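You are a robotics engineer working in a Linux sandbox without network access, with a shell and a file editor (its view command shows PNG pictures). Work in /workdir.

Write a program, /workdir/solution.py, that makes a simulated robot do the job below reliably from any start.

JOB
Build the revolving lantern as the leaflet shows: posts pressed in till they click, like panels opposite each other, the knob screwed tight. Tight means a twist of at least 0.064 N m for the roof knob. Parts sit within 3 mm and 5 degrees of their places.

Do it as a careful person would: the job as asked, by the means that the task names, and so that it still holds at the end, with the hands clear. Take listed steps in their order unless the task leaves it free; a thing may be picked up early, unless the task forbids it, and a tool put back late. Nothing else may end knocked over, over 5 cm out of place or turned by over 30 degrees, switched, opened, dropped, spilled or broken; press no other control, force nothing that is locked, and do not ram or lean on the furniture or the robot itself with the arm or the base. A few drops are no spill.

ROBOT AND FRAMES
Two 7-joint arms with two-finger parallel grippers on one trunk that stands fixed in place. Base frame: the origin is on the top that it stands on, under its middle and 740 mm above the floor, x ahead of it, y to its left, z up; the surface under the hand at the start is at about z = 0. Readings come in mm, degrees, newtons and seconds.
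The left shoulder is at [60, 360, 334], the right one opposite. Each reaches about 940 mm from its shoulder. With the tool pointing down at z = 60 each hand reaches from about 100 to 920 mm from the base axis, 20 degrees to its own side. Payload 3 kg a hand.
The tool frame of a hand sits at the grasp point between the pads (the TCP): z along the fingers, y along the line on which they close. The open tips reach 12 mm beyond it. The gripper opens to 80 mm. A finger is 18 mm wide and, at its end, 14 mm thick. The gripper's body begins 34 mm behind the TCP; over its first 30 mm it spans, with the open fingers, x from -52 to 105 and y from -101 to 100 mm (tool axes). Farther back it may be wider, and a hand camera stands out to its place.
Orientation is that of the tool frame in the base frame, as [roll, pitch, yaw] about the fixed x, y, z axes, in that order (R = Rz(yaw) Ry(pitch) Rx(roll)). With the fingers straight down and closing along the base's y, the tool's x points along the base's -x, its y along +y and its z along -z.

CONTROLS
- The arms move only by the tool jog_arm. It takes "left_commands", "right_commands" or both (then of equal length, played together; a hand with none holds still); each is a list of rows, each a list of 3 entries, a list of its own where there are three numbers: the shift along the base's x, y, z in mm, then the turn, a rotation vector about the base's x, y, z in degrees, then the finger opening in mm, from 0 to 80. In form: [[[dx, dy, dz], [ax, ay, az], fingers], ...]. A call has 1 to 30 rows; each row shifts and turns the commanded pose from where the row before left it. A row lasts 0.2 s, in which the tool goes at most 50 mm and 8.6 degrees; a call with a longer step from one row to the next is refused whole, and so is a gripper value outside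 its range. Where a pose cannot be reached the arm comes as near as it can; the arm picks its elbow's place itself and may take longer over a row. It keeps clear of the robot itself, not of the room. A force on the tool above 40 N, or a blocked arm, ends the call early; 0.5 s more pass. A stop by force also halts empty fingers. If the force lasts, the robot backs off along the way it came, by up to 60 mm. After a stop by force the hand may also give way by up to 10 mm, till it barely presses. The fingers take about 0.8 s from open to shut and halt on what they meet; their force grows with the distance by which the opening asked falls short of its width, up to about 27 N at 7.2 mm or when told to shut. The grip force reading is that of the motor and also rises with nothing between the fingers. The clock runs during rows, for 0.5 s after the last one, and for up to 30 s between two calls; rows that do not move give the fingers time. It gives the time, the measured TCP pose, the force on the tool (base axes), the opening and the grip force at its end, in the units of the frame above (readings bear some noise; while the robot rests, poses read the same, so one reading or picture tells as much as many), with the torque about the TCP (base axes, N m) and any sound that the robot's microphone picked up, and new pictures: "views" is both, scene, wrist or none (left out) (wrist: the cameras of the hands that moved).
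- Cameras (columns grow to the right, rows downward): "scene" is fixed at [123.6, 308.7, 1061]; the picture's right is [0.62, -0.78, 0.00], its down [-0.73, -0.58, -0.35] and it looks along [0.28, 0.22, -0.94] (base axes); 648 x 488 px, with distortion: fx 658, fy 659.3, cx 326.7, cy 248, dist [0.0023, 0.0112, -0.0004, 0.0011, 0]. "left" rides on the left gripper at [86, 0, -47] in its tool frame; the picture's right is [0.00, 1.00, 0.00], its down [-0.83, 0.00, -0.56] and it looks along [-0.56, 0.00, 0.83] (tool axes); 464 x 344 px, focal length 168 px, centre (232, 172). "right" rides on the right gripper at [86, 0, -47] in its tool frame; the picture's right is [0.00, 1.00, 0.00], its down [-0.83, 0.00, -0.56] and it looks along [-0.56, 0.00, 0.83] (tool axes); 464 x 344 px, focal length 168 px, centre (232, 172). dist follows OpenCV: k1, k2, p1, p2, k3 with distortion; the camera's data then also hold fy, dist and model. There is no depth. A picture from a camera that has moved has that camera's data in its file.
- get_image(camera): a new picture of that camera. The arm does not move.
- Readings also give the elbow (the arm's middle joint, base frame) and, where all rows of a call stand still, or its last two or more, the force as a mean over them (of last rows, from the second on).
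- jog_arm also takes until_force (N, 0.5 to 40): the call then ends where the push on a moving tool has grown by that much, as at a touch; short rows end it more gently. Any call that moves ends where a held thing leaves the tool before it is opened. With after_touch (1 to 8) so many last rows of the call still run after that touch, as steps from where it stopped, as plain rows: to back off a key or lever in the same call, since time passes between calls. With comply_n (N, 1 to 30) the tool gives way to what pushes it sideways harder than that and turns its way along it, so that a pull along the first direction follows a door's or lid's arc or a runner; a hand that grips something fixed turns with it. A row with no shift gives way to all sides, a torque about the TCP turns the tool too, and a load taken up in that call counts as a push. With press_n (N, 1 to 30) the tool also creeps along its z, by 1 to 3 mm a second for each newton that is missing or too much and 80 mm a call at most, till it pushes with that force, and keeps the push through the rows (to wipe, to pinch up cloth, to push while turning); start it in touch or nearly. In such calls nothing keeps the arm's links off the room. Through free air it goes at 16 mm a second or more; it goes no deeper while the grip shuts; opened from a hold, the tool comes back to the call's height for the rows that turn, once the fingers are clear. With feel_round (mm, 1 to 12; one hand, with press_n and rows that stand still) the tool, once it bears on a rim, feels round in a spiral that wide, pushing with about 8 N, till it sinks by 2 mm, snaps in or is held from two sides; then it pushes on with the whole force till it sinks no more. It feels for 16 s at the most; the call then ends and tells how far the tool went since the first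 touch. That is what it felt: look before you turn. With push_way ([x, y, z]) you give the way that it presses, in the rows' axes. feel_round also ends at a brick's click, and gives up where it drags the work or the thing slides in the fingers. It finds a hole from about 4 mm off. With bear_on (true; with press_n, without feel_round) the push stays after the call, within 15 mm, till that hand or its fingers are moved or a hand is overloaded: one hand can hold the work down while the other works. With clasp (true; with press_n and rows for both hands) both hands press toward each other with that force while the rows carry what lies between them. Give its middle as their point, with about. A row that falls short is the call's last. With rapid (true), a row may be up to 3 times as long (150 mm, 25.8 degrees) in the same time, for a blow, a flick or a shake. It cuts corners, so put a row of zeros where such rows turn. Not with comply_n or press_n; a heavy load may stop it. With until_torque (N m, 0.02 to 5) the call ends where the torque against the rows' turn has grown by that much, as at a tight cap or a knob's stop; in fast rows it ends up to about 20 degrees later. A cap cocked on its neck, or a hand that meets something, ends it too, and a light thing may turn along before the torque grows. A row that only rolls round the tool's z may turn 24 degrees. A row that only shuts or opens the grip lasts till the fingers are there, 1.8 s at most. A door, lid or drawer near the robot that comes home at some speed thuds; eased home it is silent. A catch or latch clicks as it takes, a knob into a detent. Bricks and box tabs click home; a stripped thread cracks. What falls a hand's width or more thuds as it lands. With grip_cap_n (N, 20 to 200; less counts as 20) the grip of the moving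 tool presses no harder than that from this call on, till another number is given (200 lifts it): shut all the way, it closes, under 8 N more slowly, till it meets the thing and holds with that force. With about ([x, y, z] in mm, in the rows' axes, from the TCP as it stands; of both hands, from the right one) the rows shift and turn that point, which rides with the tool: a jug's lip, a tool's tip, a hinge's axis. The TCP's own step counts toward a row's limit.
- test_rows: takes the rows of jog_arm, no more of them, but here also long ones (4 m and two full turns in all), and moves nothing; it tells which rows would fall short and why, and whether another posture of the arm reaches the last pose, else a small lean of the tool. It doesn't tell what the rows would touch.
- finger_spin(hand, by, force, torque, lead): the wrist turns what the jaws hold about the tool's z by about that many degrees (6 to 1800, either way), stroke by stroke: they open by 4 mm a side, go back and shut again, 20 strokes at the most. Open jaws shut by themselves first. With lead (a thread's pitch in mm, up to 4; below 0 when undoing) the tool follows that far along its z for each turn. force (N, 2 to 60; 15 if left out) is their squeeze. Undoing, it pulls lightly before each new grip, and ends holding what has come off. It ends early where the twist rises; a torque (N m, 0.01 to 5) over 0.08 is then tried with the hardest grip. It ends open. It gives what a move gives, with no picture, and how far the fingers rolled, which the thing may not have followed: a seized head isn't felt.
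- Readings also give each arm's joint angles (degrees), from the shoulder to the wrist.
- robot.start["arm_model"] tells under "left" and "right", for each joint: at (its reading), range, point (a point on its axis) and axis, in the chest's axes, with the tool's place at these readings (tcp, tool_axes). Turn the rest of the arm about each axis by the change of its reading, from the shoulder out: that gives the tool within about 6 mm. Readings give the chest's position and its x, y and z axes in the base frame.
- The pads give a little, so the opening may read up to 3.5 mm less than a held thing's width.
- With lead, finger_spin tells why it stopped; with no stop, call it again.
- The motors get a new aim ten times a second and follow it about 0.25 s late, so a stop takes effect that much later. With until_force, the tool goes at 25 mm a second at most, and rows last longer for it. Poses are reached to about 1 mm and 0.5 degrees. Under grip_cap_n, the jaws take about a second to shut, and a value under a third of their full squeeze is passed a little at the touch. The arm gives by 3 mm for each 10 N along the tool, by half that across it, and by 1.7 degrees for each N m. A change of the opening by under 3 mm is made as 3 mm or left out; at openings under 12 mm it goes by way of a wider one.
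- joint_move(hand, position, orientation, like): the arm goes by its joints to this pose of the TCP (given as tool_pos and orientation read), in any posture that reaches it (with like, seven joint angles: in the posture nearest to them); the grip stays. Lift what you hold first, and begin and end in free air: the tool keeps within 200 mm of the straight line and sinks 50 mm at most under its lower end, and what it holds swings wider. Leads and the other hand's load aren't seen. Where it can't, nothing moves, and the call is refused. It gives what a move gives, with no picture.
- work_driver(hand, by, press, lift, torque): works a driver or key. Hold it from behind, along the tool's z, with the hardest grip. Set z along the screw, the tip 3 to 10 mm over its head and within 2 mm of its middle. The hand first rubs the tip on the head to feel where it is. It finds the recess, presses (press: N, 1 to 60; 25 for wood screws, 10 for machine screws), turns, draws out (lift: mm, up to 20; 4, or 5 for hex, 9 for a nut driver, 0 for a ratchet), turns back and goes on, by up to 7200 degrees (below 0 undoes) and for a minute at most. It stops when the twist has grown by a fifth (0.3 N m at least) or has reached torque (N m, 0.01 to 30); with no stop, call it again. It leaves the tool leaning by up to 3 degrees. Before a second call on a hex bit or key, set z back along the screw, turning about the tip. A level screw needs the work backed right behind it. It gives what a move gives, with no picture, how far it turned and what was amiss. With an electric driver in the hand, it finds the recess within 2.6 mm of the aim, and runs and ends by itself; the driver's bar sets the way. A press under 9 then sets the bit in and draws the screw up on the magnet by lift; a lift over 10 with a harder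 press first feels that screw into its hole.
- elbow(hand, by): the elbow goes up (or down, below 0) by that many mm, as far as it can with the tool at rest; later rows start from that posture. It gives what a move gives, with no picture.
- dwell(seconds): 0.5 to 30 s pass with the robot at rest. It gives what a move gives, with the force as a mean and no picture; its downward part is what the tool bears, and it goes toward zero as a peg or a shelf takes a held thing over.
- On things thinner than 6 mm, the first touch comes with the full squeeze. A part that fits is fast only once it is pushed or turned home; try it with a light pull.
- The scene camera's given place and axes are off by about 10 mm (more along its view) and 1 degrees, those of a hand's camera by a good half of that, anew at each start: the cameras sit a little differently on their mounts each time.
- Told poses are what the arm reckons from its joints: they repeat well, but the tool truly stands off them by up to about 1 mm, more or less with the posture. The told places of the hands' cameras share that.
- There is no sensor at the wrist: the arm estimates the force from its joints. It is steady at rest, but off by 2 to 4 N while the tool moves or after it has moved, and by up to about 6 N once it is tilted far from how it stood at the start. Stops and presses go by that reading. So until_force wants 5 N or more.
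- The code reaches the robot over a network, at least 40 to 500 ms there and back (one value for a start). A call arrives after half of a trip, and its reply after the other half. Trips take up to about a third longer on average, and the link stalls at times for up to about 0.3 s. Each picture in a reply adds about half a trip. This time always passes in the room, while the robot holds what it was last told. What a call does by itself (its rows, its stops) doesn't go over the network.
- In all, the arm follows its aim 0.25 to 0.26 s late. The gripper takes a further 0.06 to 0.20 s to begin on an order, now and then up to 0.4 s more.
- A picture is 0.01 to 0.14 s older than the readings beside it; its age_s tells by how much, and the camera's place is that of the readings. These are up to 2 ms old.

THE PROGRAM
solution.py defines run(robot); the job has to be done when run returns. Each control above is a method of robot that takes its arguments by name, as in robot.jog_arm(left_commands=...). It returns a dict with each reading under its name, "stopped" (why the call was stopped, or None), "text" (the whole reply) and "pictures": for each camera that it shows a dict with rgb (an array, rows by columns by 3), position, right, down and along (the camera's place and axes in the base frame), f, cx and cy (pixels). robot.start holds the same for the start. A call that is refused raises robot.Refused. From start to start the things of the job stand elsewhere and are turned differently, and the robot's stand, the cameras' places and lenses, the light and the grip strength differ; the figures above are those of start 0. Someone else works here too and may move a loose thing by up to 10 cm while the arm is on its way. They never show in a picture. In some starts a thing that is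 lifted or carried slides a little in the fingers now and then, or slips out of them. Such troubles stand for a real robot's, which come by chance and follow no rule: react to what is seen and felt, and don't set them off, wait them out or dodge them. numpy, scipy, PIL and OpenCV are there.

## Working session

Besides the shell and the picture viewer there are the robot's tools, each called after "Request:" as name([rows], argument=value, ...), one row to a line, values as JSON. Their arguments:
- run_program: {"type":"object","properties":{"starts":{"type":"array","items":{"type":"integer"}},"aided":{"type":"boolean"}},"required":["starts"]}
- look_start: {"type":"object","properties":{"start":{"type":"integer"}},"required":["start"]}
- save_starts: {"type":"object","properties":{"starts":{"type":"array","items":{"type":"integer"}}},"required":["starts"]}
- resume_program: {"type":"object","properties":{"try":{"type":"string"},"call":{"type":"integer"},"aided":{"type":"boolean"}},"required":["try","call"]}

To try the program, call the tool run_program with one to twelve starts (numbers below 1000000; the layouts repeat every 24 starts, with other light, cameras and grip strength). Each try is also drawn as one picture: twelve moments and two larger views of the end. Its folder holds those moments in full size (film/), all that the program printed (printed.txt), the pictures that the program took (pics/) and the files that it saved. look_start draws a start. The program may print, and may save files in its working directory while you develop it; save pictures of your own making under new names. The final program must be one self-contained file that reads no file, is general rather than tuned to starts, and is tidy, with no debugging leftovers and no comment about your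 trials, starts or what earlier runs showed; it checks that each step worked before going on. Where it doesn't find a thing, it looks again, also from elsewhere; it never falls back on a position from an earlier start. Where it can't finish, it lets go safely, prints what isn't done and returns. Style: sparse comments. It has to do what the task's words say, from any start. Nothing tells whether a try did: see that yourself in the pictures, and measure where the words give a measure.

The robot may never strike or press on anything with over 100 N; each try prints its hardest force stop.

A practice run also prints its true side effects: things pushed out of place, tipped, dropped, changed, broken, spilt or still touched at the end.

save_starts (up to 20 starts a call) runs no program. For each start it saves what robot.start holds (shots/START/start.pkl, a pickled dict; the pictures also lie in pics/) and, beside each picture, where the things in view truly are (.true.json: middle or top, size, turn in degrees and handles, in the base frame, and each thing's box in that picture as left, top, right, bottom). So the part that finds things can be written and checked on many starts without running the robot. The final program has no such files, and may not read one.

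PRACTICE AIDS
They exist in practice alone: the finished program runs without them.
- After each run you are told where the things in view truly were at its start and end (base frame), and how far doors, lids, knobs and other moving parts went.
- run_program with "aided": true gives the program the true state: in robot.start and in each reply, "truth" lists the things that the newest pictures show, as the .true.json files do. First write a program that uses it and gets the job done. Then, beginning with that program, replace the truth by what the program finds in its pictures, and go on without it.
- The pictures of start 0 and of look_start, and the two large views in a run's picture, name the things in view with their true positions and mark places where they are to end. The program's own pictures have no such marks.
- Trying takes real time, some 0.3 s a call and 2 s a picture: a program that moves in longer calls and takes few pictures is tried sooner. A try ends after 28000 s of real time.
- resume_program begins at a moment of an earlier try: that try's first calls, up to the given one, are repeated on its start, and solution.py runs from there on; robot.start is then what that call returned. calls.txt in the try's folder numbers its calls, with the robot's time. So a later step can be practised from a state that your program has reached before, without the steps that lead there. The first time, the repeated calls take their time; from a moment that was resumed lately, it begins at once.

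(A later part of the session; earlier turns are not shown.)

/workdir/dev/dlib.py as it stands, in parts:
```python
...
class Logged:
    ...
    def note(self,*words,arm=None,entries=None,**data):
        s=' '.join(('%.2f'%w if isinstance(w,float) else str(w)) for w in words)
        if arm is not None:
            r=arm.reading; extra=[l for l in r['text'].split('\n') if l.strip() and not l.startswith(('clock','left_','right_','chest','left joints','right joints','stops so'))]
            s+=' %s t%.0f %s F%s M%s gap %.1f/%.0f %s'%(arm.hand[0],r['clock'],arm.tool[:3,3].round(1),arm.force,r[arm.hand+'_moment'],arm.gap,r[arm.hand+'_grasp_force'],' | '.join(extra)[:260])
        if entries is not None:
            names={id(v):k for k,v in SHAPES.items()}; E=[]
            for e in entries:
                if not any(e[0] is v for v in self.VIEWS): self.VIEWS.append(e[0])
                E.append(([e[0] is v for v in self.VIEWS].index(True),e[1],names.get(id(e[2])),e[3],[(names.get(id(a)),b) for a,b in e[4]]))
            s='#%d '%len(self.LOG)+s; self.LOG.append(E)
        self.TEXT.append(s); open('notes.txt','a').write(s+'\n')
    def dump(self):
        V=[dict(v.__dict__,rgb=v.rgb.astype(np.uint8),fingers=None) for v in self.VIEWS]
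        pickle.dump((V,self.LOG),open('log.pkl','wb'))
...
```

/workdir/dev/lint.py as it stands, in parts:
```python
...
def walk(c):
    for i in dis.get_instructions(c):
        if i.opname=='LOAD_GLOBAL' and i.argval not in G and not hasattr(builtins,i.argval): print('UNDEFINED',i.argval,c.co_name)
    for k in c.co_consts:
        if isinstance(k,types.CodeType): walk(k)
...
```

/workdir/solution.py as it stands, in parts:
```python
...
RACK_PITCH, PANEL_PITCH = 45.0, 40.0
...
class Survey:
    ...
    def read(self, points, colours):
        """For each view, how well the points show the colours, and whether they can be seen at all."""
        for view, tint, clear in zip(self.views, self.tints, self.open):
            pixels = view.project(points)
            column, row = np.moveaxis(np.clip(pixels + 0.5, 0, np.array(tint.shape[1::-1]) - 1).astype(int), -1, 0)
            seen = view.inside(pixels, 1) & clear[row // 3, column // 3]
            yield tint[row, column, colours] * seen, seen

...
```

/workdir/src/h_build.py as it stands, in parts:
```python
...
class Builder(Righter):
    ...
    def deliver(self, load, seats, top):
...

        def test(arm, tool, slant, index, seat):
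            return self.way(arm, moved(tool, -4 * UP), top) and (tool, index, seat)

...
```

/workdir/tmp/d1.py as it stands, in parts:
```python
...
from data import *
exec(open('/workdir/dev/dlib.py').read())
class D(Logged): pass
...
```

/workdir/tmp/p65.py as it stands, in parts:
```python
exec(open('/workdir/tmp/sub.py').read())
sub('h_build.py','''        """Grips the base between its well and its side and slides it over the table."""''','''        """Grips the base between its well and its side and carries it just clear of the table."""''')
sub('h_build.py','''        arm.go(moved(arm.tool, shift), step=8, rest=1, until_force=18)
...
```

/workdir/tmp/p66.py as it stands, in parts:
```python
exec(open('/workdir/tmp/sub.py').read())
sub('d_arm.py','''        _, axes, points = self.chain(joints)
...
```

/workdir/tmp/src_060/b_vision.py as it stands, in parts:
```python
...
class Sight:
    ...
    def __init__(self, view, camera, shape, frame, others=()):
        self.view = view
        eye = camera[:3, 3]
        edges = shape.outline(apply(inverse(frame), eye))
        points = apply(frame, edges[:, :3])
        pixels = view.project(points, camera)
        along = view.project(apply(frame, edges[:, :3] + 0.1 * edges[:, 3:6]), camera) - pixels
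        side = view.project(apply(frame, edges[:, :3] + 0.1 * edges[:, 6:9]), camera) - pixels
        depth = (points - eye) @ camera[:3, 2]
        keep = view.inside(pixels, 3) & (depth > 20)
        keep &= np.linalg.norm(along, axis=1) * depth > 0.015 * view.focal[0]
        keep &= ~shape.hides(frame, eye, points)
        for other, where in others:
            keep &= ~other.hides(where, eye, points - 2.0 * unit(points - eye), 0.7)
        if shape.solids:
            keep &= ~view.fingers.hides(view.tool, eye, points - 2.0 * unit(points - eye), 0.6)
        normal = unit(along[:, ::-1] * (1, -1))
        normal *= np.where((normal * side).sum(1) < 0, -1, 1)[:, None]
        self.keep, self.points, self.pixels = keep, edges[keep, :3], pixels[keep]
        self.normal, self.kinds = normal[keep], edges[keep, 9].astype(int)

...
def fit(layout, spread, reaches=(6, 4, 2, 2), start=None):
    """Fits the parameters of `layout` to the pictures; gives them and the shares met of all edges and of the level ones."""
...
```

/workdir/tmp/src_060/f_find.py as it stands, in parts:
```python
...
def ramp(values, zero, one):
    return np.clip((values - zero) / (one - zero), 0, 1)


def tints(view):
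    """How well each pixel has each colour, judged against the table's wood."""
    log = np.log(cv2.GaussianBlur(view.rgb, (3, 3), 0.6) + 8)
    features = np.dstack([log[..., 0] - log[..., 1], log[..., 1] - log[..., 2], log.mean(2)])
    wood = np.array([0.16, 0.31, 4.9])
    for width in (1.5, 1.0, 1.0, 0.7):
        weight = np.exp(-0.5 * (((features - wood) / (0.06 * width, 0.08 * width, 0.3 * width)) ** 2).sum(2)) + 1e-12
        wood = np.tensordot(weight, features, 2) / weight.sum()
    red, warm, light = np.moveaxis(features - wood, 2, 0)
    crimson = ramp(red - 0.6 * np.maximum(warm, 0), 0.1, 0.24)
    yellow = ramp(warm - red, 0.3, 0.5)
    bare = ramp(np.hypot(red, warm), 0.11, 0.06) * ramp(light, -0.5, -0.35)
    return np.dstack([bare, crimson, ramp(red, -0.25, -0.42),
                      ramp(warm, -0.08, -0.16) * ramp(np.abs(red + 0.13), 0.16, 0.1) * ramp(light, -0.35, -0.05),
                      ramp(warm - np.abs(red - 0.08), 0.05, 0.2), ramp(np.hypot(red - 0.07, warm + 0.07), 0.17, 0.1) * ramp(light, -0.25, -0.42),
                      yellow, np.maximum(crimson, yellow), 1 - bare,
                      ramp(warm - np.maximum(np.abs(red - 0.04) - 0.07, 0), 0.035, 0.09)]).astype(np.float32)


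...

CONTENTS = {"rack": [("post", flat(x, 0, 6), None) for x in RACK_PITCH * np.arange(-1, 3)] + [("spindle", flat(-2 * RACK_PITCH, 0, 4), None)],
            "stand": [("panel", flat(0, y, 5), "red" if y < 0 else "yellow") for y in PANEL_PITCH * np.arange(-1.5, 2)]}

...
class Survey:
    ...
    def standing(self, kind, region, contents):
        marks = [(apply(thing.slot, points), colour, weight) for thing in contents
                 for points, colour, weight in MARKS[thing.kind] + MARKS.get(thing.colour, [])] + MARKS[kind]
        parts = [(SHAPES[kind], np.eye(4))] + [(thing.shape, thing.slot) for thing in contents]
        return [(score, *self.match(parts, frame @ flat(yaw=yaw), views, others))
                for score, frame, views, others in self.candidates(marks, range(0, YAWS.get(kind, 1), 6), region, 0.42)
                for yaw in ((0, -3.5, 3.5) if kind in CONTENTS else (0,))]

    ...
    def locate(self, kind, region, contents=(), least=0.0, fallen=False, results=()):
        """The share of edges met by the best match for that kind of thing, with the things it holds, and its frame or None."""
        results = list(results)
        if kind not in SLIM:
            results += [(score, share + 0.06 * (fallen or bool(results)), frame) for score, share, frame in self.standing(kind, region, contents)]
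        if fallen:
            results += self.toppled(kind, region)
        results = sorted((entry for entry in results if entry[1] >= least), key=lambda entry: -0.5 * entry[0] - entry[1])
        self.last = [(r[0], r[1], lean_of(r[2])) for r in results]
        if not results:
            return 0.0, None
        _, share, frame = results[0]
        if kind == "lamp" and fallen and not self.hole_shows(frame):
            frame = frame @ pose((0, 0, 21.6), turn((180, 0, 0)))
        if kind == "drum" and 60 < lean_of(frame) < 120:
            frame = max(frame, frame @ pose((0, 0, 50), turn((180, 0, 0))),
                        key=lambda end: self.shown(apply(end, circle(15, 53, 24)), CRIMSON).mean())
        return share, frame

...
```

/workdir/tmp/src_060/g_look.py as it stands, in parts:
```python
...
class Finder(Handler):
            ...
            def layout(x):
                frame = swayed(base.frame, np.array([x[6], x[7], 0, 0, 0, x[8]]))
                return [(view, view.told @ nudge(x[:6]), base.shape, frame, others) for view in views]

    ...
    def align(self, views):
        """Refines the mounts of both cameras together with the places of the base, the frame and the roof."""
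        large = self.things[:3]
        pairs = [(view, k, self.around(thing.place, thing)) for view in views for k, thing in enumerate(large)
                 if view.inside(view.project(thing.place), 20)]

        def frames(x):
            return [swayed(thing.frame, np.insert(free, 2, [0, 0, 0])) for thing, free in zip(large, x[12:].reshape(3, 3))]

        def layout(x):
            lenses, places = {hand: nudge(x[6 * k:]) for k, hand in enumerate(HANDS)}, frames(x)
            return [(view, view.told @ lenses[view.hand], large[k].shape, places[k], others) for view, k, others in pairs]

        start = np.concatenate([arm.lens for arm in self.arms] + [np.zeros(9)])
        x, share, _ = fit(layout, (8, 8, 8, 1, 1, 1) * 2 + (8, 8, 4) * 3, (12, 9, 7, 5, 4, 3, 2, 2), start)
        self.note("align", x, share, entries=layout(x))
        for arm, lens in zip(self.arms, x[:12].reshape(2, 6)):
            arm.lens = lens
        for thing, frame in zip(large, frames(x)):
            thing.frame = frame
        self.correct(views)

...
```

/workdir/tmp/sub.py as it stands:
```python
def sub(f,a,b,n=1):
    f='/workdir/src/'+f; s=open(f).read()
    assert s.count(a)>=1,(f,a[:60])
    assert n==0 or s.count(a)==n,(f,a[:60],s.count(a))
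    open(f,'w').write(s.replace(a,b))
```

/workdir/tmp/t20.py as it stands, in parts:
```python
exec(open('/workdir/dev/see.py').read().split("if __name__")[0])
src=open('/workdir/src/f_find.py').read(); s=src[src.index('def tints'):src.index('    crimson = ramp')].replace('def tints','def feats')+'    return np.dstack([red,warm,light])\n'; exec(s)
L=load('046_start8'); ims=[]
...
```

```bash
cd /workdir && cat src/d_arm.py src/e_space.py src/g_right.py
```

```text
# ---------------------------------------------------------------- arms

MOUNT = np.array([86.0, 0.0, -47.0])
MOUNT_AXES = turn((0, -34.24, 0)) @ turn((0, 0, 90))
PARKING = {"left": 150, "right": -100}
HAND_CORNERS = np.array([(x, y, z) for z in (-42, -85) for x, y in
                         ((110, 0), (-54, 0), (22, 102), (22, -102), (-22, 102), (-22, -102))])


class Failed(Exception):
    pass


class Setback(Failed):
    """Something went wrong that another try may mend."""


class Blocked(Setback):
    pass


class Lost(Setback):
    def __init__(self, thing, how):
        super().__init__("the %s %s" % (thing.kind, how))
        self.thing = thing


class Arm:
    def __init__(self, robot, hand):
        self.robot, self.hand, self.reading = robot, hand, robot.start
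        model = robot.start["arm_model"][hand]
        self.axes = unit(model["axis"])
        self.points = np.array(model["point"]) + robot.start["chest position"]
        self.rest = np.array(model["at"])
        self.limits = np.array(model["range"])
        axes = Rotation.from_matrix(np.transpose(model["tool_axes"])).as_matrix()
        self.rest_tool = pose(np.add(model["tcp"], robot.start["chest position"]), axes)
        self.shoulder = self.points[0]
        self.sense = np.sign(self.axes[0, 2])
        self.opening = 80.0
        self.refusal = None
        self.lens = np.zeros(6)

    @property
    def tool(self):
        angles = self.reading[self.hand + "_orientation"]
        return pose(self.reading[self.hand + "_tool_pos"], Rotation.from_euler("xyz", angles, degrees=True).as_matrix())

    @property
    def gap(self):
        return self.reading[self.hand + "_finger_gap"]

    @property
    def force(self):
        return np.array(self.reading[self.hand + "_wrist_force"])

    @property
    def joints(self):
        return np.array(self.reading[self.hand + "_joint angles"])

    @property
    def heard(self):
        return any(word in line for line in self.reading["text"].split("\n") if line.startswith("heard")
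                   for word in ("snap", "click"))

    def chain(self, joints):
        """Tool poses and each joint's axis and point, for many sets of joint angles."""
        frames = np.tile(np.eye(4), (len(joints), 1, 1))
        axes, points = [], []
        for axis, point, angle in zip(self.axes, self.points, np.radians(joints - self.rest).T):
            axes.append(frames[:, :3, :3] @ axis)
            points.append(frames[:, :3, :3] @ point + frames[:, :3, 3])
            link = np.tile(np.eye(4), (len(joints), 1, 1))
            link[:, :3, :3] = Rotation.from_rotvec(angle[:, None] * axis).as_matrix()
            link[:, :3, 3] = point - link[:, :3, :3] @ point
            frames = frames @ link
        return frames @ self.rest_tool, np.stack(axes, 1), np.stack(points, 1)

    def bearing(self, position):
        offset = np.asarray(position)[..., :2] - self.shoulder[:2]
        return np.degrees(np.arctan2(offset[..., 1], offset[..., 0])), np.linalg.norm(offset, axis=-1)

    def solve(self, tools):
        """Elbow-up joint angles for many tool poses, and how far each falls short."""
        tools = np.asarray(tools)
        heading = self.bearing(tools[:, :3, 3] - 200 * tools[:, :3, 2])[0]
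        yaw = np.degrees(np.arctan2(-tools[:, 0, 1], tools[:, 1, 1]))
        joints = np.tile([0.0, 15.0, 0.0, 115.0, 0.0, 50.0, 0.0], (len(tools), 1))
        joints[:, 0] = self.sense * heading
        joints[:, 6] = wrap(self.sense * (heading - yaw) + 45) - 45
        for _ in range(30):
            reached, axes, points = self.chain(joints)
            twist = Rotation.from_matrix(tools[:, :3, :3] @ reached[:, :3, :3].transpose(0, 2, 1)).as_rotvec()
            error = np.hstack([(tools - reached)[:, :3, 3], 300 * twist])
            slopes = np.concatenate([np.cross(axes, reached[:, None, :3, 3] - points), 300 * axes], 2)
            slopes[:, 2] = 0
            step = np.linalg.solve(slopes @ slopes.transpose(0, 2, 1) + 150 * np.eye(7), slopes @ error[..., None])[..., 0]
            joints += np.degrees(step) / np.maximum(1, np.abs(step).max(1, keepdims=True) / 0.3)
            joints[:, 3] = np.clip(joints[:, 3], 30, 200)
        return joints, np.linalg.norm(error, axis=1)

    def wrists(self, tools, swings):
        """The middles of the wrist and of the forearm's end beside it, swung by those angles round the tools' axes."""
        tools = np.asarray(tools)
        _, axes, points = self.chain(self.solve(tools)[0])
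        local = (np.stack([points[:, 5], points[:, 5] + 80 * axes[:, 5]], 1) - tools[:, None, :3, 3]) @ tools[:, :3, :3]
        return [local @ turn((0, 0, swing)) @ tools[:, :3, :3].transpose(0, 2, 1) + tools[:, None, :3, 3] for swing in swings]

    def passing(self, joints):
        """How near the forearm comes to the axes of the parked arm's column and shoulder."""
        _, axes, points = self.chain(joints)
        forearm = [points[:, 5] + side * axes[:, 5] + up * (points[:, 3] - points[:, 5]) for side in (0, 80) for up in (0, 0.25)]
        offset, across = forearm - self.shoulder * (1, -1, 1), turn((0, 0, PARKING[HANDS[self.hand == "left"]]))[:, 1]
        shoulder = offset - np.clip(offset @ across, -75, 75)[..., None] * across
        return np.minimum(np.linalg.norm(shoulder, axis=2), np.linalg.norm(offset[..., :2], axis=2)).min(0)

    def strain(self, tools):
        """Zero for an easy pose; grows near the arm's limits and the robot's body, and is 20 or more beyond them."""
        tools = np.asarray(tools)
        joints, short = self.solve(tools)
        low = (np.array([-140, -180, -1, 50, -80, -10, -145]) - joints) / np.array([15, 20, 1, 16, 50, 18, 43])
        high = (joints - np.array([140, 75, 1, 159, 80, 150, 55])) / np.array([15, 20, 1, 12, 50, 18, 43])
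        high[:, 3] = np.minimum(high[:, 3], 1.24)
        over = np.maximum(np.maximum(low, high), 0)
        wrist = tools[:, :3, 3] - 210 * tools[:, :3, 2]
        corners = HAND_CORNERS @ tools[:, :3, :3].transpose(0, 2, 1) + tools[:, None, :3, 3]
        near = [(350 - np.linalg.norm(wrist - self.shoulder, axis=1)) / 72,
                (np.where(corners[..., 2] < 160, 106, 85) - self.bearing(corners)[1]).max(1) / 18]
        column = self.shoulder[:2] * (1, -1)
        near.append((210 - np.linalg.norm(wrist[:, :2] - column, axis=1)) / 26)
        near.append((140 - self.passing(joints)) / 17)
        near.append((130 - np.linalg.norm(corners[..., :2] - column, axis=2).min(1)) / 20)
        near.append((85 - np.linalg.norm(corners[..., :2], axis=2).min(1)) / 30)
        near.append((170 - np.linalg.norm(wrist[:, :2], axis=1)) / 40)
        over = np.column_stack([over, np.maximum(np.transpose(near), 0)])
        beyond = (over[:, :-5] > 1.25).any(1) | (over > 2.2).any(1)
        return (over ** 2).sum(1) * 2.5 + 20 * beyond + np.minimum(short / 2, 50) * (short > 2)

    def rows(self, tools, start=None, step=45.0, swing=8.0):
        rows, last = [], self.tool if start is None else start
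        for tool in tools:
            shift, twist, count = stride(last, tool, step, swing)
            rows += [[shift.tolist(), twist.tolist(), float(self.opening)]] * count
            last = tool
        return rows

    def rest_rows(self, count):
        return [[[0.0] * 3, [0.0] * 3, float(self.opening)]] * count

    def roll_rows(self, angle, lead=0.0):
        count, axis = int(abs(angle) // 23) + 1, self.tool[:3, 2]
        return [[(axis * lead * angle / 360 / count).tolist(), (axis * angle / count).tolist(), float(self.opening)]] * count

    def call(self, name, **arguments):
        self.reading = getattr(self.robot, name)(**arguments)
        return self.reading

    def jog(self, rows, look=False, **options):
        """Plays the rows; true if all of them ran without a stop."""
        for first in range(0, len(rows), 30):
            if look and first + 30 >= len(rows):
                options["views"] = "wrist"
            self.call("jog_arm", **{self.hand + "_commands": rows[first:first + 30]}, **options)
            if self.reading["stopped"] or "out of reach" in self.reading["text"]:
                return False
        return True

    def go(self, *tools, step=45.0, swing=8.0, rest=0, look=False, **options):
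        return self.jog(self.rows(tools, None, step, swing) + self.rest_rows(rest + look), look, **options)

    def grip(self, opening, **options):
        self.opening = float(np.clip(opening, 0, 80))
        return self.jog(self.rest_rows(2), **options)

    def view(self):
        picture = self.reading.get("pictures", {}).get(self.hand)
        if picture is None:
            picture = self.robot.get_image(camera=self.hand)["pictures"][self.hand]
        view = View(picture, self.hand, self.tool, self.gap)
        view.told = pose(apply(self.tool, MOUNT), view.told[:3, :3])
        view.camera = view.told @ nudge(self.lens)
        return view

    def arc(self, start, goal, height, reach):
        """Poses from over the start to over the goal: round the shoulder, within `reach` and without winding the wrist up."""
        (a0, r0), (a1, r1) = self.bearing(start[:3, 3]), self.bearing(goal[:3, 3])
        yaws, leans = [], []
        for tool, angle in ((start, a0), (goal, a1)):
            yaw = np.degrees(np.arctan2(-tool[0, 1], tool[1, 1]))
            yaws.append(angle - self.sense * (wrap(self.sense * (angle - yaw) + 45) - 45))
            leans.append(turn_of(downward(yaw).T @ tool[:3, :3]))
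        z0, z1 = max(start[2, 3], height), max(goal[2, 3], height)
        count = int(max(1, np.ceil(abs(a1 - a0) / 20), np.ceil(abs(yaws[1] - yaws[0]) / 40)))
        tools = []
        for t in np.linspace(0, 1, count + 1):
            angle, radius = np.radians(a0 + t * (a1 - a0)), r0 + t * (r1 - r0)
            radius += (np.clip(radius, 380, reach) - radius) * min(1, 2.5 * min(t, 1 - t)) * min(1, abs(a1 - a0) / 40)
            x, y = self.shoulder[:2] + radius * np.array([np.cos(angle), np.sin(angle)])
            axes = downward(yaws[0] + t * (yaws[1] - yaws[0])) @ turn(leans[0] + t * (leans[1] - leans[0]))
            tools.append(pose((x, y, z0 + t * (z1 - z0)), axes))
        return tools

    def reaches(self, tools):
        try:
            reply = self.robot.test_rows(**{self.hand + "_commands": self.rows(tools, None, 2000, 170)})
        except self.robot.Refused:
            return False
        self.refusal = reply["text"][:200]
        return "every row is in reach" in reply["text"]

    def swing(self, tool):
        angles = Rotation.from_matrix(tool[:3, :3]).as_euler("xyz", degrees=True)
        try:
            self.call("joint_move", hand=self.hand, position=tool[:3, 3].tolist(), orientation=angles.tolist(),
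                      like=self.solve([tool])[0][0].tolist())
        except self.robot.Refused:
            raise Blocked("the %s hand has no way to %s" % (self.hand, tool[:3, 3].round()))

    def elbows(self):
        """Where the elbow is, and where it would be in the plain posture."""
        return self.chain(np.vstack([self.joints, self.solve([self.tool])[0]]))[2][:, 3]

    def swivel(self):
        return float(np.linalg.norm(np.subtract(*self.elbows())))

    def make_way(self, tools):
        """Shifts the elbow until the poses can be reached."""
        for by in (-25.0, -35.0, 60.0):
            if self.reaches(tools):
                return
            with contextlib.suppress(self.robot.Refused):
                self.call("elbow", hand=self.hand, by=by)

    def raise_elbow(self):
        now, plain = self.elbows()
        if np.linalg.norm(plain - now) > 70 and plain[2] > now[2] + 3:
            self.call("elbow", hand=self.hand, by=float(plain[2] - now[2]))


# ---------------------------------------------------------------- free space

CELL = 4.0
NOTHING = np.zeros((0, 3))
GRID = np.stack(np.meshgrid(np.arange(-120, 800, CELL), np.arange(-480, 1000, CELL), indexing="ij"), -1)


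def lift(points, z):
    return np.concatenate([points, np.full(points.shape[:-1] + (1,), float(z))], -1)


def cells(points):
    index = np.round((points[..., :2] - GRID[0, 0]) / CELL).astype(int)
    return np.clip(index[..., 0], 0, GRID.shape[0] - 1), np.clip(index[..., 1], 0, GRID.shape[1] - 1)


def disc(radius):
    size = 2 * int(round(radius / CELL)) + 1
    return cv2.getStructuringElement(cv2.MORPH_ELLIPSE, (size, size))


def box_points(low, high, pitch=7.0):
    axes = [np.linspace(a, b, int(np.ceil((b - a) / pitch)) + 1) for a, b in zip(low, high)]
    points = np.stack(np.meshgrid(*axes), -1).reshape(-1, 3)
    return points[(np.isclose(points, low) | np.isclose(points, high)).any(1)]


HAND_BODY = np.vstack([box_points((-23, -103, -100), (23, 103, -33), 9), box_points((-54, -18, -88), (-24, 18, -40)),
                       box_points((72, -15, -88), (111, 15, -44)), box_points((24, -5, -100), (76, 5, -70), 10),
                       box_points((-30, -104, -160), (30, -40, -104), 15),
                       [turn((0, 0, yaw)) @ (min(30 - z / 7, 52), 0, z) for yaw in range(0, 360, 15) for z in range(-220, -100, 13)]])
BOWL = unit(box_points((-1, -1, -1), (1, 1, 0), 0.4))


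def finger_points(gap):
    one = np.vstack([box_points((-9, gap / 2, -12), (9, gap / 2 + 16, 12)),
                     box_points((-10, gap / 2 + 8, -33), (10, gap / 2 + 27, -24))])
    return np.vstack([one, one * (1, -1, 1)])


def hand_points(tools, gap, carried=NOTHING):
    tools = np.asarray(tools)
    return np.vstack([HAND_BODY, finger_points(gap), carried]) @ tools[:, :3, :3].transpose(0, 2, 1) + tools[:, None, :3, 3]


def least_height(tilt):
    """How low the tool can go over the table at that tilt."""
    z = hand_points([pose(rotation=downward(0, tilt))], 0)[0, :, 2]
    return max(5 - z[:len(HAND_BODY)].min(), 2 - z.min())


def height_map(things):
    heights = np.zeros(GRID.shape[:2], np.float32)
    for shape, frame in things:
        (i0, i1), (j0, j1) = cells(frame[:3, 3] + np.array([[-150], [150]]))
        local = apply(inverse(frame), lift(GRID[i0:i1, j0:j1], 0))
        for normals, offsets in shape.solids:
            rate = normals @ frame[2, :3]
            room = offsets + 0.5 * CELL * np.sqrt(np.maximum(1 - rate ** 2, 0)) - local @ normals.T
            cross = room / np.where(np.abs(rate) < 1e-6, 1e-6, rate)
            top = np.where(rate > -1e-6, cross, 1e4).min(-1)
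            foot = np.where(rate > -1e-6, -1e4, cross).max(-1)
            heights[i0:i1, j0:j1] = np.maximum(heights[i0:i1, j0:j1], np.where(top > foot, top, 0))
    return heights


class Space:
    """Tells how near a hand comes to what stands on the table."""

    MARGINS = ((0, 60.0), (4, 5.0), (8, 1.5), (16, 0.6), (28, 0.25))

    def __init__(self, heights, clutter):
        self.levels = [cv2.dilate(heights, disc(margin)) for margin, _ in self.MARGINS]
        self.clutter = [cv2.dilate(clutter, disc(margin)) for margin in (0, 16)]

    def headroom(self, route, gap, carried):
        """The height to which the route has to be raised to pass over everything."""
        tools = route[:1]
        for a, b in zip(route, route[1:]):
            shift, twist, count = stride(a, b, 20, 10)
            tools += [swayed(a, k * np.append(shift, twist)) for k in range(1, count + 1)]
        world = hand_points(tools, gap, carried)
        short = (np.maximum(self.levels[3], self.clutter[1])[cells(world)] + 14 - world[..., 2]).max(1)
        return np.where(short > 0, np.array(tools)[:, 2, 3] + short, 0).max()

    def cost(self, arm, tools, gap, carried=NOTHING):
        wrist, *swung = arm.wrists(tools, (0, -40, 40))
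        world = np.concatenate([wrist[:, 0, None] + 68 * BOWL, wrist[:, 1, None] + 46 * BOWL, hand_points(tools, gap, carried)], 1)
        body = np.arange(world.shape[1]) < 2 * len(BOWL) + len(HAND_BODY)
        where, z = cells(world), world[..., 2]
        cost = sum(np.minimum((z < heights[where]).sum(1) / 4.0, 1.0) * price for heights, price in zip(self.clutter, (20, 4)))
        swung = np.concatenate(swung, 1)[:, :, None] + 56 * BOWL
        cost += 6 * (swung[..., 2] < np.maximum(self.levels[1], self.clutter[0])[cells(swung)]).any((1, 2))
        for (margin, price), heights in zip(self.MARGINS, self.levels):
            cost += price * (z < heights[where] + np.where(body, min(2 + margin / 2, 7), -4)).any(1)
        return cost + 60 * (z.min(1) < -1.5)



# ---------------------------------------------------------------- things that lie on their side or their head

FACINGS = np.arange(0, 360, 15)


def turning_ways(thing):
    """The hand's yaw from the thing's heading, its tilts for taking and for setting down, the grip's place along
    the thing, and a price. Equal tilts only carry the thing elsewhere."""
    lean = lean_of(thing.frame)
    if not thing.fallen:
        return [(yaw, tilt, tilt, 0, 0) for yaw in FACINGS for tilt in (-24, -36, -46, -50)]
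    if thing.kind in RODS:
        return [(yaw, tilt, tilt + sign * 5 * round((lean - 90) / 5), along, abs(along) / 15)
                for yaw, sign in ((0, 1), (180, -1)) for tilt in (0, -24, 20, -40) for along in (0, 15, -25, 40)]
    wanted = 78 if lean > 104 or thing.kind == "drum" else 62
    tips = [(first, second, 0, 0.3 * abs(second - first - wanted))
            for first in (-34, -40, -46) for second in (22, 29, 36) if abs(second - first - wanted) < 8]
    ways = [(yaw, *tip) for yaw in (FACINGS if lean > 135 else [0]) for tip in tips]
    ways += [(180, second, first, 0, price) for first, second, _, price in tips]
    for yaw, tilt in itertools.product(FACINGS, (0, -24, -36, -46, -50)):
        crosswise = abs(wrap(yaw, 180)) > 29 and lean < 135
        ways.append((yaw, tilt, tilt, 5 * (crosswise and thing.kind == "knob"),
                     (abs(wrap(yaw, 90)) / 6 + 2 * crosswise) * (lean < 135) + 2 * (tilt < -46)))
    return ways


class Righter(Finder):
    def clearance(self, *without):
        """For each cell of the table, the distance to the nearest thing or edge."""
        heights = height_map([(t.shape, t.frame) for t in self.things if t not in without])
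        free = (np.maximum(heights, self.clutter) < 4) & self.table & (GRID[..., 0] > 70)
        for arm in self.arms:
            free &= arm.bearing(GRID)[1] > 100
        return cv2.distanceTransform(free.astype(np.uint8), cv2.DIST_L2, 5) * CELL

    def open_spots(self, free):
        radii = np.array([arm.bearing(GRID)[1] for arm in self.arms])
        worth, spots = np.minimum(free, 140) - 0.3 * np.maximum(np.abs(radii - 480) - 90, 0).min(0) - 0.5 * np.maximum(280 - radii[0], 0), []
        while len(spots) < 8 and worth.max() > 40:
            spots.append(GRID.reshape(-1, 2)[worth.argmax()])
            worth[np.linalg.norm(GRID - spots[-1], axis=2) < 70] = 0
        return np.reshape(spots, (-1, 2))

    def turnings(self, thing, toll):
        """Plans to take a fallen thing and set it down in the open: turned towards upright, or, for
        the price `toll`, only carried to where it can be turned next."""
        space, free = self.space(thing), self.clearance(thing)
        spots, ways, slim = self.open_spots(free), turning_ways(thing), thing.kind in RODS
        middle, points = apply(thing.frame, (0, 0, MIDDLE[thing.kind])), thing.points(thing.frame)
        heading, inverted = np.degrees(np.arctan2(thing.frame[1, 2], thing.frame[0, 2])), lean_of(thing.frame) > 135
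        forward = np.array([turn((0, 0, facing))[:2, 0] for facing in FACINGS])
        opening = min(GRIPS[thing.kind][2] + 8, 80)

        @functools.cache
        def prices(arm, tilt, ahead=0.0):
            z = max(least_height(tilt), 30 * (thing.kind == "drum"))
            tools = [pose((*spot + ahead * way, z), downward(facing, tilt)) for spot in spots for facing, way in zip(FACINGS, forward)]
            return self.rate(arm, tools, opening, space, 190)[0][0].reshape(len(spots), -1)

        grasps = []
        for yaw, first, _, along, _ in ways:
            axes = downward(heading + yaw, first)
            centre = middle + along * thing.frame[:3, 2] + turn((0, 0, heading + yaw)) @ (0.7 * max(-42 - first, 0), 0, 0)
            centre += min(((points - centre) @ axes[:, 2]).min() + 30, 0) * axes[:, 2] * (not slim)
            grasps.append(pose((*centre[:2], max(centre[2], least_height(first))), axes))
        room = free[cells(spots[:, None, None] + forward[:, None] * np.linspace(-70, 70, 7)[:, None] * slim)].min(2)
        onward = np.min([prices(arm, -44, 40.0 * slim) for arm in self.arms], 0) + 99 * (room < 25) if len(spots) else None
        plans = []
        for arm in self.arms if len(spots) else []:
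            take, slants = self.rate(arm, grasps, opening, space, 190, NOTHING)
            for k in np.flatnonzero(take.min(0) < 40):
                (yaw, first, second, _, price), local = ways[k], apply(inverse(grasps[k]), np.vstack([middle, points]))
                if np.abs(local[:, 1]).max() > 33:
                    continue
                carried = slim or first == second
                give = prices(arm, second) + 0.02 * np.maximum(110 - free[cells(spots)], 0)[:, None]
                if carried and inverted:
                    give = give + onward.min(1, keepdims=True)
                elif carried or inverted:
                    give = give + np.roll(onward, yaw // 15 if carried else 12 * (first > second), 1)
                low = 0.5 - (local @ downward(0, second)[2]).min()
                goals = []
                for i, j in zip(*np.unravel_index(np.argsort(give, None)[:4], give.shape)):
                    axes = downward(FACINGS[j], second)
                    goals.append(pose((*spots[i] - (axes @ local[0])[:2], max(low, least_height(second))), axes))
                price += toll * carried + give.min() + 0.5 * max(least_height(second) - low, 0)
                plans += [(take[row, k] + price, arm, grasps[k], slants[row, k], 190, goals) for row in range(len(take))]
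        return plans

    def carry(self, thing, plan, opening=None):
        """Takes the thing, sets it down at the plan's goal and looks where it has come to rest."""
        arm, grasp, slant, top, goal = plan
        self.take(arm, thing, grasp, slant, top, opening)
        self.travel(arm, moved(goal, 25 * UP), top)
        arm.go(moved(goal, -UP), step=6, until_force=6)
        self.note("set", arm=arm)
        self.release()
        self.find(thing)

    def prepare(self, thing, seats):
        """A plan to fit the thing, which is first stood up or carried into the open if need be. A post or
        the spindle may be fitted from lying, with a tilted hand."""
        toll = 16
        for _ in range(7):
            movable = thing.kind in FALLEN or thing.kind in RODS and thing.fallen
            direct = thing.kind not in FALLEN or not thing.fallen
            plan = direct and self.choose(thing, seats, 22 if movable and (thing.fallen or thing.kind == "knob") else 56)
            if plan:
                return plan
            plan = movable and self.pick(self.turnings(thing, toll), self.feasible)
            if not plan:
                break
            grasp, goal = plan[1], plan[4]
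            toll = 16 if abs(lean_of(goal) - lean_of(grasp)) > 3 else toll + 10
            width = 2 * np.abs(thing.points(inverse(grasp) @ thing.frame)[:, 1]).max()
            self.note("== stand", 180 - lean_of(goal), goal[:3, 3], width)
            self.carry(thing, plan, min(width + 19, 80))
        plan = (thing.kind not in FALLEN or not thing.fallen) and self.choose(thing, seats)
        if not plan:
            self.park(self.active)
            raise Setback("there is no way to bring the %s to its place" % thing.kind)
        return plan
```

```bash
cd /workdir && cp -r src tmp/src_066 && ./fin && cat dev/lint.py | head -50; grep -n "note\|truth\|refusal\|\.last\|debug\|start[0-9]" solution.py | head; python3 -m pyflakes solution.py 2>&1 | head; awk 'length>140' solution.py | wc -l; grep -c '#' solution.py
```

```text
2309 lines
import sys,dis,builtins,runpy,types,ast,re
src=open(sys.argv[1]).read(); G=runpy.run_path(sys.argv[1])
def walk(c):
    for i in dis.get_instructions(c):
        if i.opname=='LOAD_GLOBAL' and i.argval not in G and not hasattr(builtins,i.argval): print('UNDEFINED',i.argval,c.co_name)
    for k in c.co_consts:
        if isinstance(k,types.CodeType): walk(k)
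walk(compile(src,'s','exec'))
defs=set(re.findall(r'def (\w+)',src))|set(re.findall(r'\.(\w+)(?=[\w\., ]* = )',src))|set(re.findall(r'^    (\w+) ?=',src,re.M))
for n in ast.walk(ast.parse(src)):
    if isinstance(n,ast.Attribute) and isinstance(n.value,ast.Name) and n.value.id in('self','arm','load','thing','builder') and n.attr not in defs and not n.attr.isupper(): print('ATTR?',n.value.id,n.attr,n.lineno)
python3.13: No module named pyflakes
4
21
```

```bash
cd /workdir && cat > tmp/unused.py <<'E'
import ast,sys,re
src=open(sys.argv[1]).read(); T=ast.parse(src)
for f in ast.walk(T):
    if isinstance(f,ast.FunctionDef):
        st={n.id for n in ast.walk(f) if isinstance(n,ast.Name) and isinstance(n.ctx,ast.Store)}|{a.arg for a in f.args.args}
        ld={n.id for n in ast.walk(f) if isinstance(n,ast.Name) and isinstance(n.ctx,ast.Load)}
        u=st-ld-{'_','self'}
        if u: print('unused',f.name,f.lineno,u)
        if len(re.findall(r'\b%s\b'%f.name,src))<2: print('unused def',f.name)
for n in T.body:
    if isinstance(n,ast.Assign):
        for t in ast.walk(n):
            if isinstance(t,ast.Name) and isinstance(t.ctx,ast.Store) and len(re.findall(r'\b%s\b'%t.id,src))<2: print('unused const',t.id)
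at={n.attr for n in ast.walk(T) if isinstance(n,ast.Attribute) and isinstance(n.ctx,ast.Store)}-{n.attr for n in ast.walk(T) if isinstance(n,ast.Attribute) and isinstance(n.ctx,ast.Load)}
print('attrs',at)
E
python3 tmp/unused.py solution.py; awk 'length>140{print FILENAME": "FNR": "length}' solution.py; grep -n '#' solution.py | cut -c1-150; cat src/c_parts.py
```

```text
unused def run
unused align 1659 {'share'}
unused test 2042 {'slant'}
attrs {'limits', 'keep'}
solution.py: 878: 145
solution.py: 895: 142
solution.py: 1104: 146
solution.py: 1844: 141
14:# ---------------------------------------------------------------- geometry
91:# ---------------------------------------------------------------- pictures and edge fitting
93:# How the log colour changes across an edge, towards its marked side.
298:# ---------------------------------------------------------------- the kit (mm; each part's origin is its foot)
442:# The share of its edges that a picture shows of a thing whose place is right.
519:# ---------------------------------------------------------------- arms
756:# ---------------------------------------------------------------- free space
855:# ---------------------------------------------------------------- finding things by their colours
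898:# Points of a resting thing with the colour they should show (or should not, where the weight is below 0).
921:# For things that have fallen over: their marks, the yaws to try these at, and the frames they may have there.
933:# For things that may lie any way: their colour, points within and beyond their outline, the turns that keep this
934:# outline about the same, and the things that have that colour too.
1172:# ---------------------------------------------------------------- handling
1189:# Grasp points in the part's frame (the surest first), its width there, the opening to come with, the hand's tilts,
1190:# and the yaws at which the part looks alike.
1598:# ---------------------------------------------------------------- looking around
1600:# Hand, bearing and distance from its shoulder of the looks over the table.
1807:# ---------------------------------------------------------------- things that lie on their side or their head
1929:# ---------------------------------------------------------------- building
1931:# Height over its seat from which a part can strike, how far short of the seat it counts as in, and the push to send it home.
2249:            there = arm.gap > GRIPS["knob"][1] + 10.5  # the jaws end a spin some 12 mm wider than what they turned

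# ---------------------------------------------------------------- the kit (mm; each part's origin is its foot)

BASE_TOP, SOCKET = 22.0, 54.0
CORNERS = [(SOCKET, SOCKET), (-SOCKET, SOCKET), (-SOCKET, -SOCKET), (SOCKET, -SOCKET)]
RACK_PITCH, PANEL_PITCH = 45.0, 40.0
RODS, SLIM = ("post", "spindle"), ("post", "spindle", "panel")


def base_shape():
    shape = Shape()
    shape.square(68, 22, ANY, 20)
    shape.square(70, 0, RED, 10)
    shape.ring(18.6, 22, ANY, 24)
    for corner in CORNERS:
        shape.square(5.6, 22, DARK, 4, corner)
    shape.block((-68, -68, 0), (68, 68, 22))
    shape.block((-70, -70, 0), (70, 70, 4))
    return shape


def lamp_shape():
    shape = Shape()
    shape.cone(18, 0, 18, 21.6, WHITE, 6)
    shape.ring(17.9, 21.6, LIGHT, 32)
    shape.ring(18, 0, WHITE, 24)
    shape.ring(5.2, 21.6, DARK, 16)
    return shape


def spindle_shape():
    shape = Shape()
    for r0, z0, r1, z1, count in ((3, 1.5, 3, 21, 5), (6.8, 23, 6.8, 36, 5), (6.8, 36, 5, 41.1, 2), (2.9, 42, 2.9, 85, 14),
                                  (5.35, 85, 5.35, 88.3, 0), (2, 88.3, 2, 99.2, 4), (2, 99.2, 0.6, 104, 2)):
        shape.cone(r0, z0, r1, z1, BRASS, count)
    shape.ring(5.35, 88.3, ANY, 12)
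    shape.ring(5, 41.1, ANY, 10)
    shape.ring(6.8, 23.2, BRASS, 12)
    return shape


def drum_shape():
    shape = Shape()
    shape.cone(28, 0.2, 28, 49.8, ANY, 8)
    shape.cone(21, 50, 21, 55, count=0)
    shape.cone(6, 55, 6, 58, count=0)
    shape.ring(28, 49.8, LIGHT, 32)
    shape.ring(28, 0.2, ANY, 32, side=UP)
    shape.ring(26.2, 0.4, DARK, 24)
    shape.cone(28, 0.2, 28, 3, count=0, sides=36)
    shape.ring(6.05, 58, ANY, 16)
    shape.ring(2.1, 58, DARK, 8)
    return shape


def post_shape():
    shape = Shape()
    for k in range(4):
        x, y = flat(yaw=90 * k)[:3, :2].T
        for side in (-y, y):
            groove, corner = 9.05 * x + 2.05 * side, 9.05 * (x + side)
            mouth = 7.8 * x + 3.7 * side + 122.9 * UP
            shape.line(groove + 21 * UP, groove + 119.8 * UP, -side, DARK, 12)
            shape.line(groove + 13 * UP, corner + 13 * UP, count=3)
            shape.line(groove + 119.8 * UP, corner + 119.8 * UP, count=3)
            shape.line(mouth, 7.8 * (x + side) + 122.9 * UP, count=3)
            shape.line(groove + 119.8 * UP, mouth, count=2)
            shape.line(mouth, mouth - 3.4 * x, -side, DARK, 3)
        shape.line(9.05 * (x + y) + 119.8 * UP, 7.8 * (x + y) + 122.9 * UP, count=2)
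        shape.line(9.05 * (x + y) + 13 * UP, 9.05 * (x + y) + 119.8 * UP, count=12)
        shape.line(4.5 * (x - y), 4.5 * (x + y), count=4)
        shape.line(5.5 * (x + y) + 2 * UP, 5.5 * (x + y) + 13 * UP, count=3)
        shape.block((3.4, 3.4, 119.8), (8, 8, 122.9), flat(yaw=90 * k))
    shape.block((-9, -9, 13), (9, 9, 119.8))
    shape.block((-4.5, -4.5, 0), (4.5, 4.5, 13))
    shape.cone(4.15, 122.9, 4.15, 133.7, ANY, 4)
    shape.cone(4.15, 133.7, 2.25, 137, ANY, 2)
    shape.ring(2.25, 137, ANY, 10)
    return shape


def panel_shape():
    shape = Shape()
    for y in (-1.5, 1.5):
        corners = [(-49, y, 0), (49, y, 0), (49, y, 108), (-49, y, 108)]
        for a, b in zip(corners, corners[1:] + corners[:1]):
            shape.line(a, b, count=14)
    for x, z in itertools.product((-49, 49), (0, 108)):
        shape.line((x, -1.5, z), (x, 1.5, z), count=3)
    shape.block((-49, -1.5, 0), (49, 1.5, 108))
    return shape


def frame_shape():
    shape = Shape()
    for z, count in ((11, 20), (0, 10)):
        shape.square(68, z, ANY if z else RED, count)
        shape.square(40, z, ANY if z else RED, count * 2 // 3, inward=False)
    for k, corner in enumerate(CORNERS):
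        shape.ring(4.45, 11, ANY, 10, corner)
        shape.block((40, -68, 0), (68, 68, 11), flat(yaw=90 * k))
    return shape


def roof_shape():
    shape = Shape()
    shape.square(66, 17, ANY, 20)
    shape.square(66, 13, GREEN, 10)
    shape.block((-66, -66, 13), (66, 66, 17))
    shape.block((-39, -39, 0), (39, 39, 13))
    shape.cone(66, 17, 40, 24, count=0, sides=4)
    shape.cone(40, 24, 9, 43, count=0, sides=4)
    shape.cone(10.9, 44, 10.9, 61, ANY, 4)
    shape.ring(10.9, 61, ANY, 20)
    shape.cone(2.8, 61, 2.8, 71, BRASS, 3)
    shape.ring(2.1, 72, ANY, 8)
    return shape


def knob_shape():
    shape = Shape()
    for r0, z0, r1, z1, count in ((13, 0, 12.8, 17, 8), (12, 17.3, 5.5, 21, 2), (5.5, 21, 7.7, 27, 3),
                                  (7.7, 27, 4.7, 32, 3), (4.7, 32, 0.6, 36, 3)):
        shape.cone(r0, z0, r1, z1, BRASS, count)
    shape.ring(13, 0, ANY, 24)
    shape.ring(12.3, 17.3, ANY, 24)
    shape.ring(3.2, 0, DARK, 10)
    return shape


def slab_shape(x, y, height):
    shape = Shape()
    for z in (0, height):
        corners = [(-x, -y, z), (x, -y, z), (x, y, z), (-x, y, z)]
        for a, b in zip(corners, corners[1:] + corners[:1]):
            shape.line(a, b, count=int(np.linalg.norm(np.subtract(a, b)) / 10) + 2)
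    shape.block((-x, -y, 0), (x, y, height))
    return shape


SHAPES = {"base": base_shape(), "lamp": lamp_shape(), "spindle": spindle_shape(), "drum": drum_shape(),
          "post": post_shape(), "panel": panel_shape(), "frame": frame_shape(), "roof": roof_shape(),
          "knob": knob_shape(), "rack": slab_shape(112, 22, 19), "stand": slab_shape(40, 75, 22)}


# The share of its edges that a picture shows of a thing whose place is right.
FAIR = {"base": 0.7, "lamp": 0.7, "spindle": 0.7, "drum": 0.62, "post": 0.68, "panel": 0.68, "frame": 0.7,
        "roof": 0.62, "knob": 0.62}
MIDDLE = {"lamp": 11.0, "spindle": 52.0, "drum": 28.0, "post": 68.0, "panel": 54.0, "frame": 6.0, "roof": 20.0, "knob": 12.0}


class Thing:
    """A part with its frame in the room; `slot` is its frame in its holder's, `seat` that in the base's once it is fitted."""

    def __init__(self, kind, frame=None, colour=None, holder=None, slot=None):
        self.kind, self.frame, self.colour, self.holder, self.slot = kind, frame, colour, holder, slot
        self.shape, self.grip, self.seat = SHAPES[kind], kind, None

    @property
    def place(self):
        return self.frame[:3, 3]

    @property
    def fallen(self):
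        return lean_of(self.frame) > 15

    def points(self, frame):
        return apply(frame, self.shape.outline(np.array([500.0, 0, 0]))[::3, :3])


def refine(kind, frame, views, others, shift, reaches):
    """Fits a thing that rests near `frame` to the views."""
    fallen = lean_of(frame) > 15
    slim = kind in SLIM and not fallen
    pivot = (0, 0, MIDDLE.get(kind, 0) * fallen)
    lean = 2.0 if slim or fallen else 0.05
    spread = (shift, shift, 0.6 if fallen else 0.25, lean, lean, 10.0 if fallen else max(shift, 1))

    def layout(x):
        return [(view, view.camera, SHAPES[kind], swayed(frame, x, pivot), others) for view in views]

    x, share, level = fit(layout, spread, reaches)
    if slim and shift > 1.5:
        along = unit((frame - views[-1].camera)[:2, 3])
        starts = [x + np.append(step * along, np.zeros(4)) for step in (-5, -2.5, 2.5, 5)]
        if kind == "panel":
            starts += [np.append(np.zeros(3), frame[:3, :3] @ (lean, 0, yaw)) for lean in (-5, 0, 5) for yaw in (-4, 0, 4)]
        tries = [fit(layout, spread, (3, 2, 2), start) for start in starts]
        x, share, _ = max([(x, share, level + 0.08)] + tries, key=lambda entry: entry[1] + entry[2])
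    return x, share, layout


def refine_group(parts, frame, views, others, spread, pivot=(0, 0, 0), reaches=(5, 3, 2, 2)):
    """Fits parts (shape, seat) that move as one; gives the share of edges met and their frame."""
    hiders = [others + [(shape, frame @ seat) for shape, seat in parts[:k] + parts[k + 1:]] for k in range(len(parts))]

    def layout(x):
        where = swayed(frame, x, pivot)
        return [(view, view.camera, shape, where @ seat, hider) for view in views for (shape, seat), hider in zip(parts, hiders)]

    x, share, _ = fit(layout, spread, reaches)
    return share, swayed(frame, x, pivot)


def panel_ends(view, held):
    """For a held panel, which is seen edge on: its lower near and upper far corner, and how well the picture
    supports each row as the place of either."""
    corners = np.array([(49, 0, 0), (49, 0, 108), (-49, 0, 108)]) * (np.sign(held[0, 0]), 1, 1)
    foot, knee, tail = view.project(apply(view.tool @ held, corners))
    steps, supports = np.arange(-32, 24, 0.5), []
    for end in (foot, tail):
        way = unit(end - knee)
        line = end + steps[:, None] * way + np.array([-4.5, -0.7, 0, 0.7, 4.5])[:, None, None] * way[::-1] * (1, -1)
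        colours = np.log(view.sample(line) + 12)
        change = colours - np.median(colours[2, :12], axis=0)
        unlike = np.linalg.norm(change - 0.6 * change.mean(2, keepdims=True), axis=2)
        middle, beside = unlike[1:4].min(0), unlike[[0, 4]].mean(0)
        support = 0.5 * np.cumsum(np.clip((0.62 * beside - middle) / (0.2 * beside + 0.02), -1, 1))
        order = np.argsort(line[2, :, 1])
        supports.append((line[2, order, 1], support[order]))
    return corners[[0, 2]], supports
```

```bash
cd /workdir && python3 - <<'E'
exec(open('/workdir/tmp/sub.py').read())
sub('d_arm.py','''        self.limits = np.array(model["range"])\n''','')
sub('b_vision.py','self.keep, self.points, self.pixels = keep, edges[keep, :3], pixels[keep]','self.points, self.pixels = edges[keep, :3], pixels[keep]')
sub('g_look.py','''        x, share, _ = fit(layout, (8, 8, 8, 1, 1, 1) * 2 + (8, 8, 4) * 3, (12, 9, 7, 5, 4, 3, 2, 2), start)
        self.note("align", x, share, entries=layout(x))''','''        x = fit(layout, (8, 8, 8, 1, 1, 1) * 2 + (8, 8, 4) * 3, (12, 9, 7, 5, 4, 3, 2, 2), start)[0]
        self.note("align", x, entries=layout(x))''')
sub('h_build.py','def test(arm, tool, slant, index, seat):','def test(arm, tool, _, index, seat):')
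sub('f_find.py','''                      ramp(warm - np.abs(red - 0.08), 0.05, 0.2), ramp(np.hypot(red - 0.07, warm + 0.07), 0.17, 0.1) * ramp(light, -0.25, -0.42),''','''                      ramp(warm - np.abs(red - 0.08), 0.05, 0.2),
                      ramp(np.hypot(red - 0.07, warm + 0.07), 0.17, 0.1) * ramp(light, -0.25, -0.42),''')
sub('f_find.py','''for x in RACK_PITCH * np.arange(-1, 3)] + [("spindle"''','''for x in RACK_PITCH * np.arange(-1, 3)]
            + [("spindle"''')
sub('f_find.py','''            results += [(score, share + 0.06 * (fallen or bool(results)), frame) for score, share, frame in self.standing(kind, region, contents)]''','''            bonus = 0.06 * (fallen or bool(results))
            results += [(score, share + bonus, frame) for score, share, frame in self.standing(kind, region, contents)]''')
sub('g_right.py','''        worth, spots = np.minimum(free, 140) - 0.3 * np.maximum(np.abs(radii - 480) - 90, 0).min(0) - 0.5 * np.maximum(280 - radii[0], 0), []''','''        worth = np.minimum(free, 140) - 0.3 * np.maximum(np.abs(radii - 480) - 90, 0).min(0) - 0.5 * np.maximum(280 - radii[0], 0)
        spots = []''')
E
grep -n "\.keep\|\.limits" dev/*.py | head -5
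python3 - <<'E'
s=open('/workdir/dev/dlib.py').read()
a="if not any(e[0] is v for v in self.VIEWS): self.VIEWS.append(e[0])\n                E.append(([e[0] is v for v in self.VIEWS].index(True),"
b="if not hasattr(e[0],'number'): e[0].number=len(self.VIEWS); self.VIEWS.append(dict(e[0].__dict__,rgb=cv2.imencode('.png',e[0].rgb.astype(np.uint8))[1],fingers=None))\n                E.append((e[0].number,"
assert a in s; s=s.replace(a,b)
a="V=[dict(v.__dict__,rgb=v.rgb.astype(np.uint8),fingers=None) for v in self.VIEWS]"
b="V=[dict(v,rgb=cv2.imdecode(v['rgb'],1)) for v in self.VIEWS]"
assert a in s; s=s.replace(a,b)
open('/workdir/dev/dlib.py','w').write(s)
E
./fin && python3 tmp/unused.py solution.py && cp solution.py tmp/fin_067.py && rm -rf tmp/src_067 && cp -r src tmp/src_067
cat > tmp/mem.sh <<'E'
#!/bin/bash
while true; do echo "$(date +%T) $(free -m | awk '/Mem/{print $3}') $(ps -eo rss --sort=-rss | sed -n 2,4p | tr -d '\n')"; sleep 5; done
E
chmod +x tmp/mem.sh; (setsid nohup timeout 4000 tmp/mem.sh > tmp/mem.txt 2>&1 &) ; df -h /workdir | tail -1
```

```text
dev/e12.py:13:    print(R.limits)
dev/see.py:52:                for i in range(n): j[:,i]=f(F,alt[i].outline(eye)[S.keep,:3])
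dev/vis.py:43:                v,c,shp,F,_=E[i]; P=shp.outline(apply(inverse(F),c[:3,3]))[S[i].keep,:3]
dev/xlib.py:43:        if s.last.get('pictures'): s.keep(h,tag)
2312 lines
unused def run
attrs set()
/dev/vda        252G   15G   68G  18% /
```

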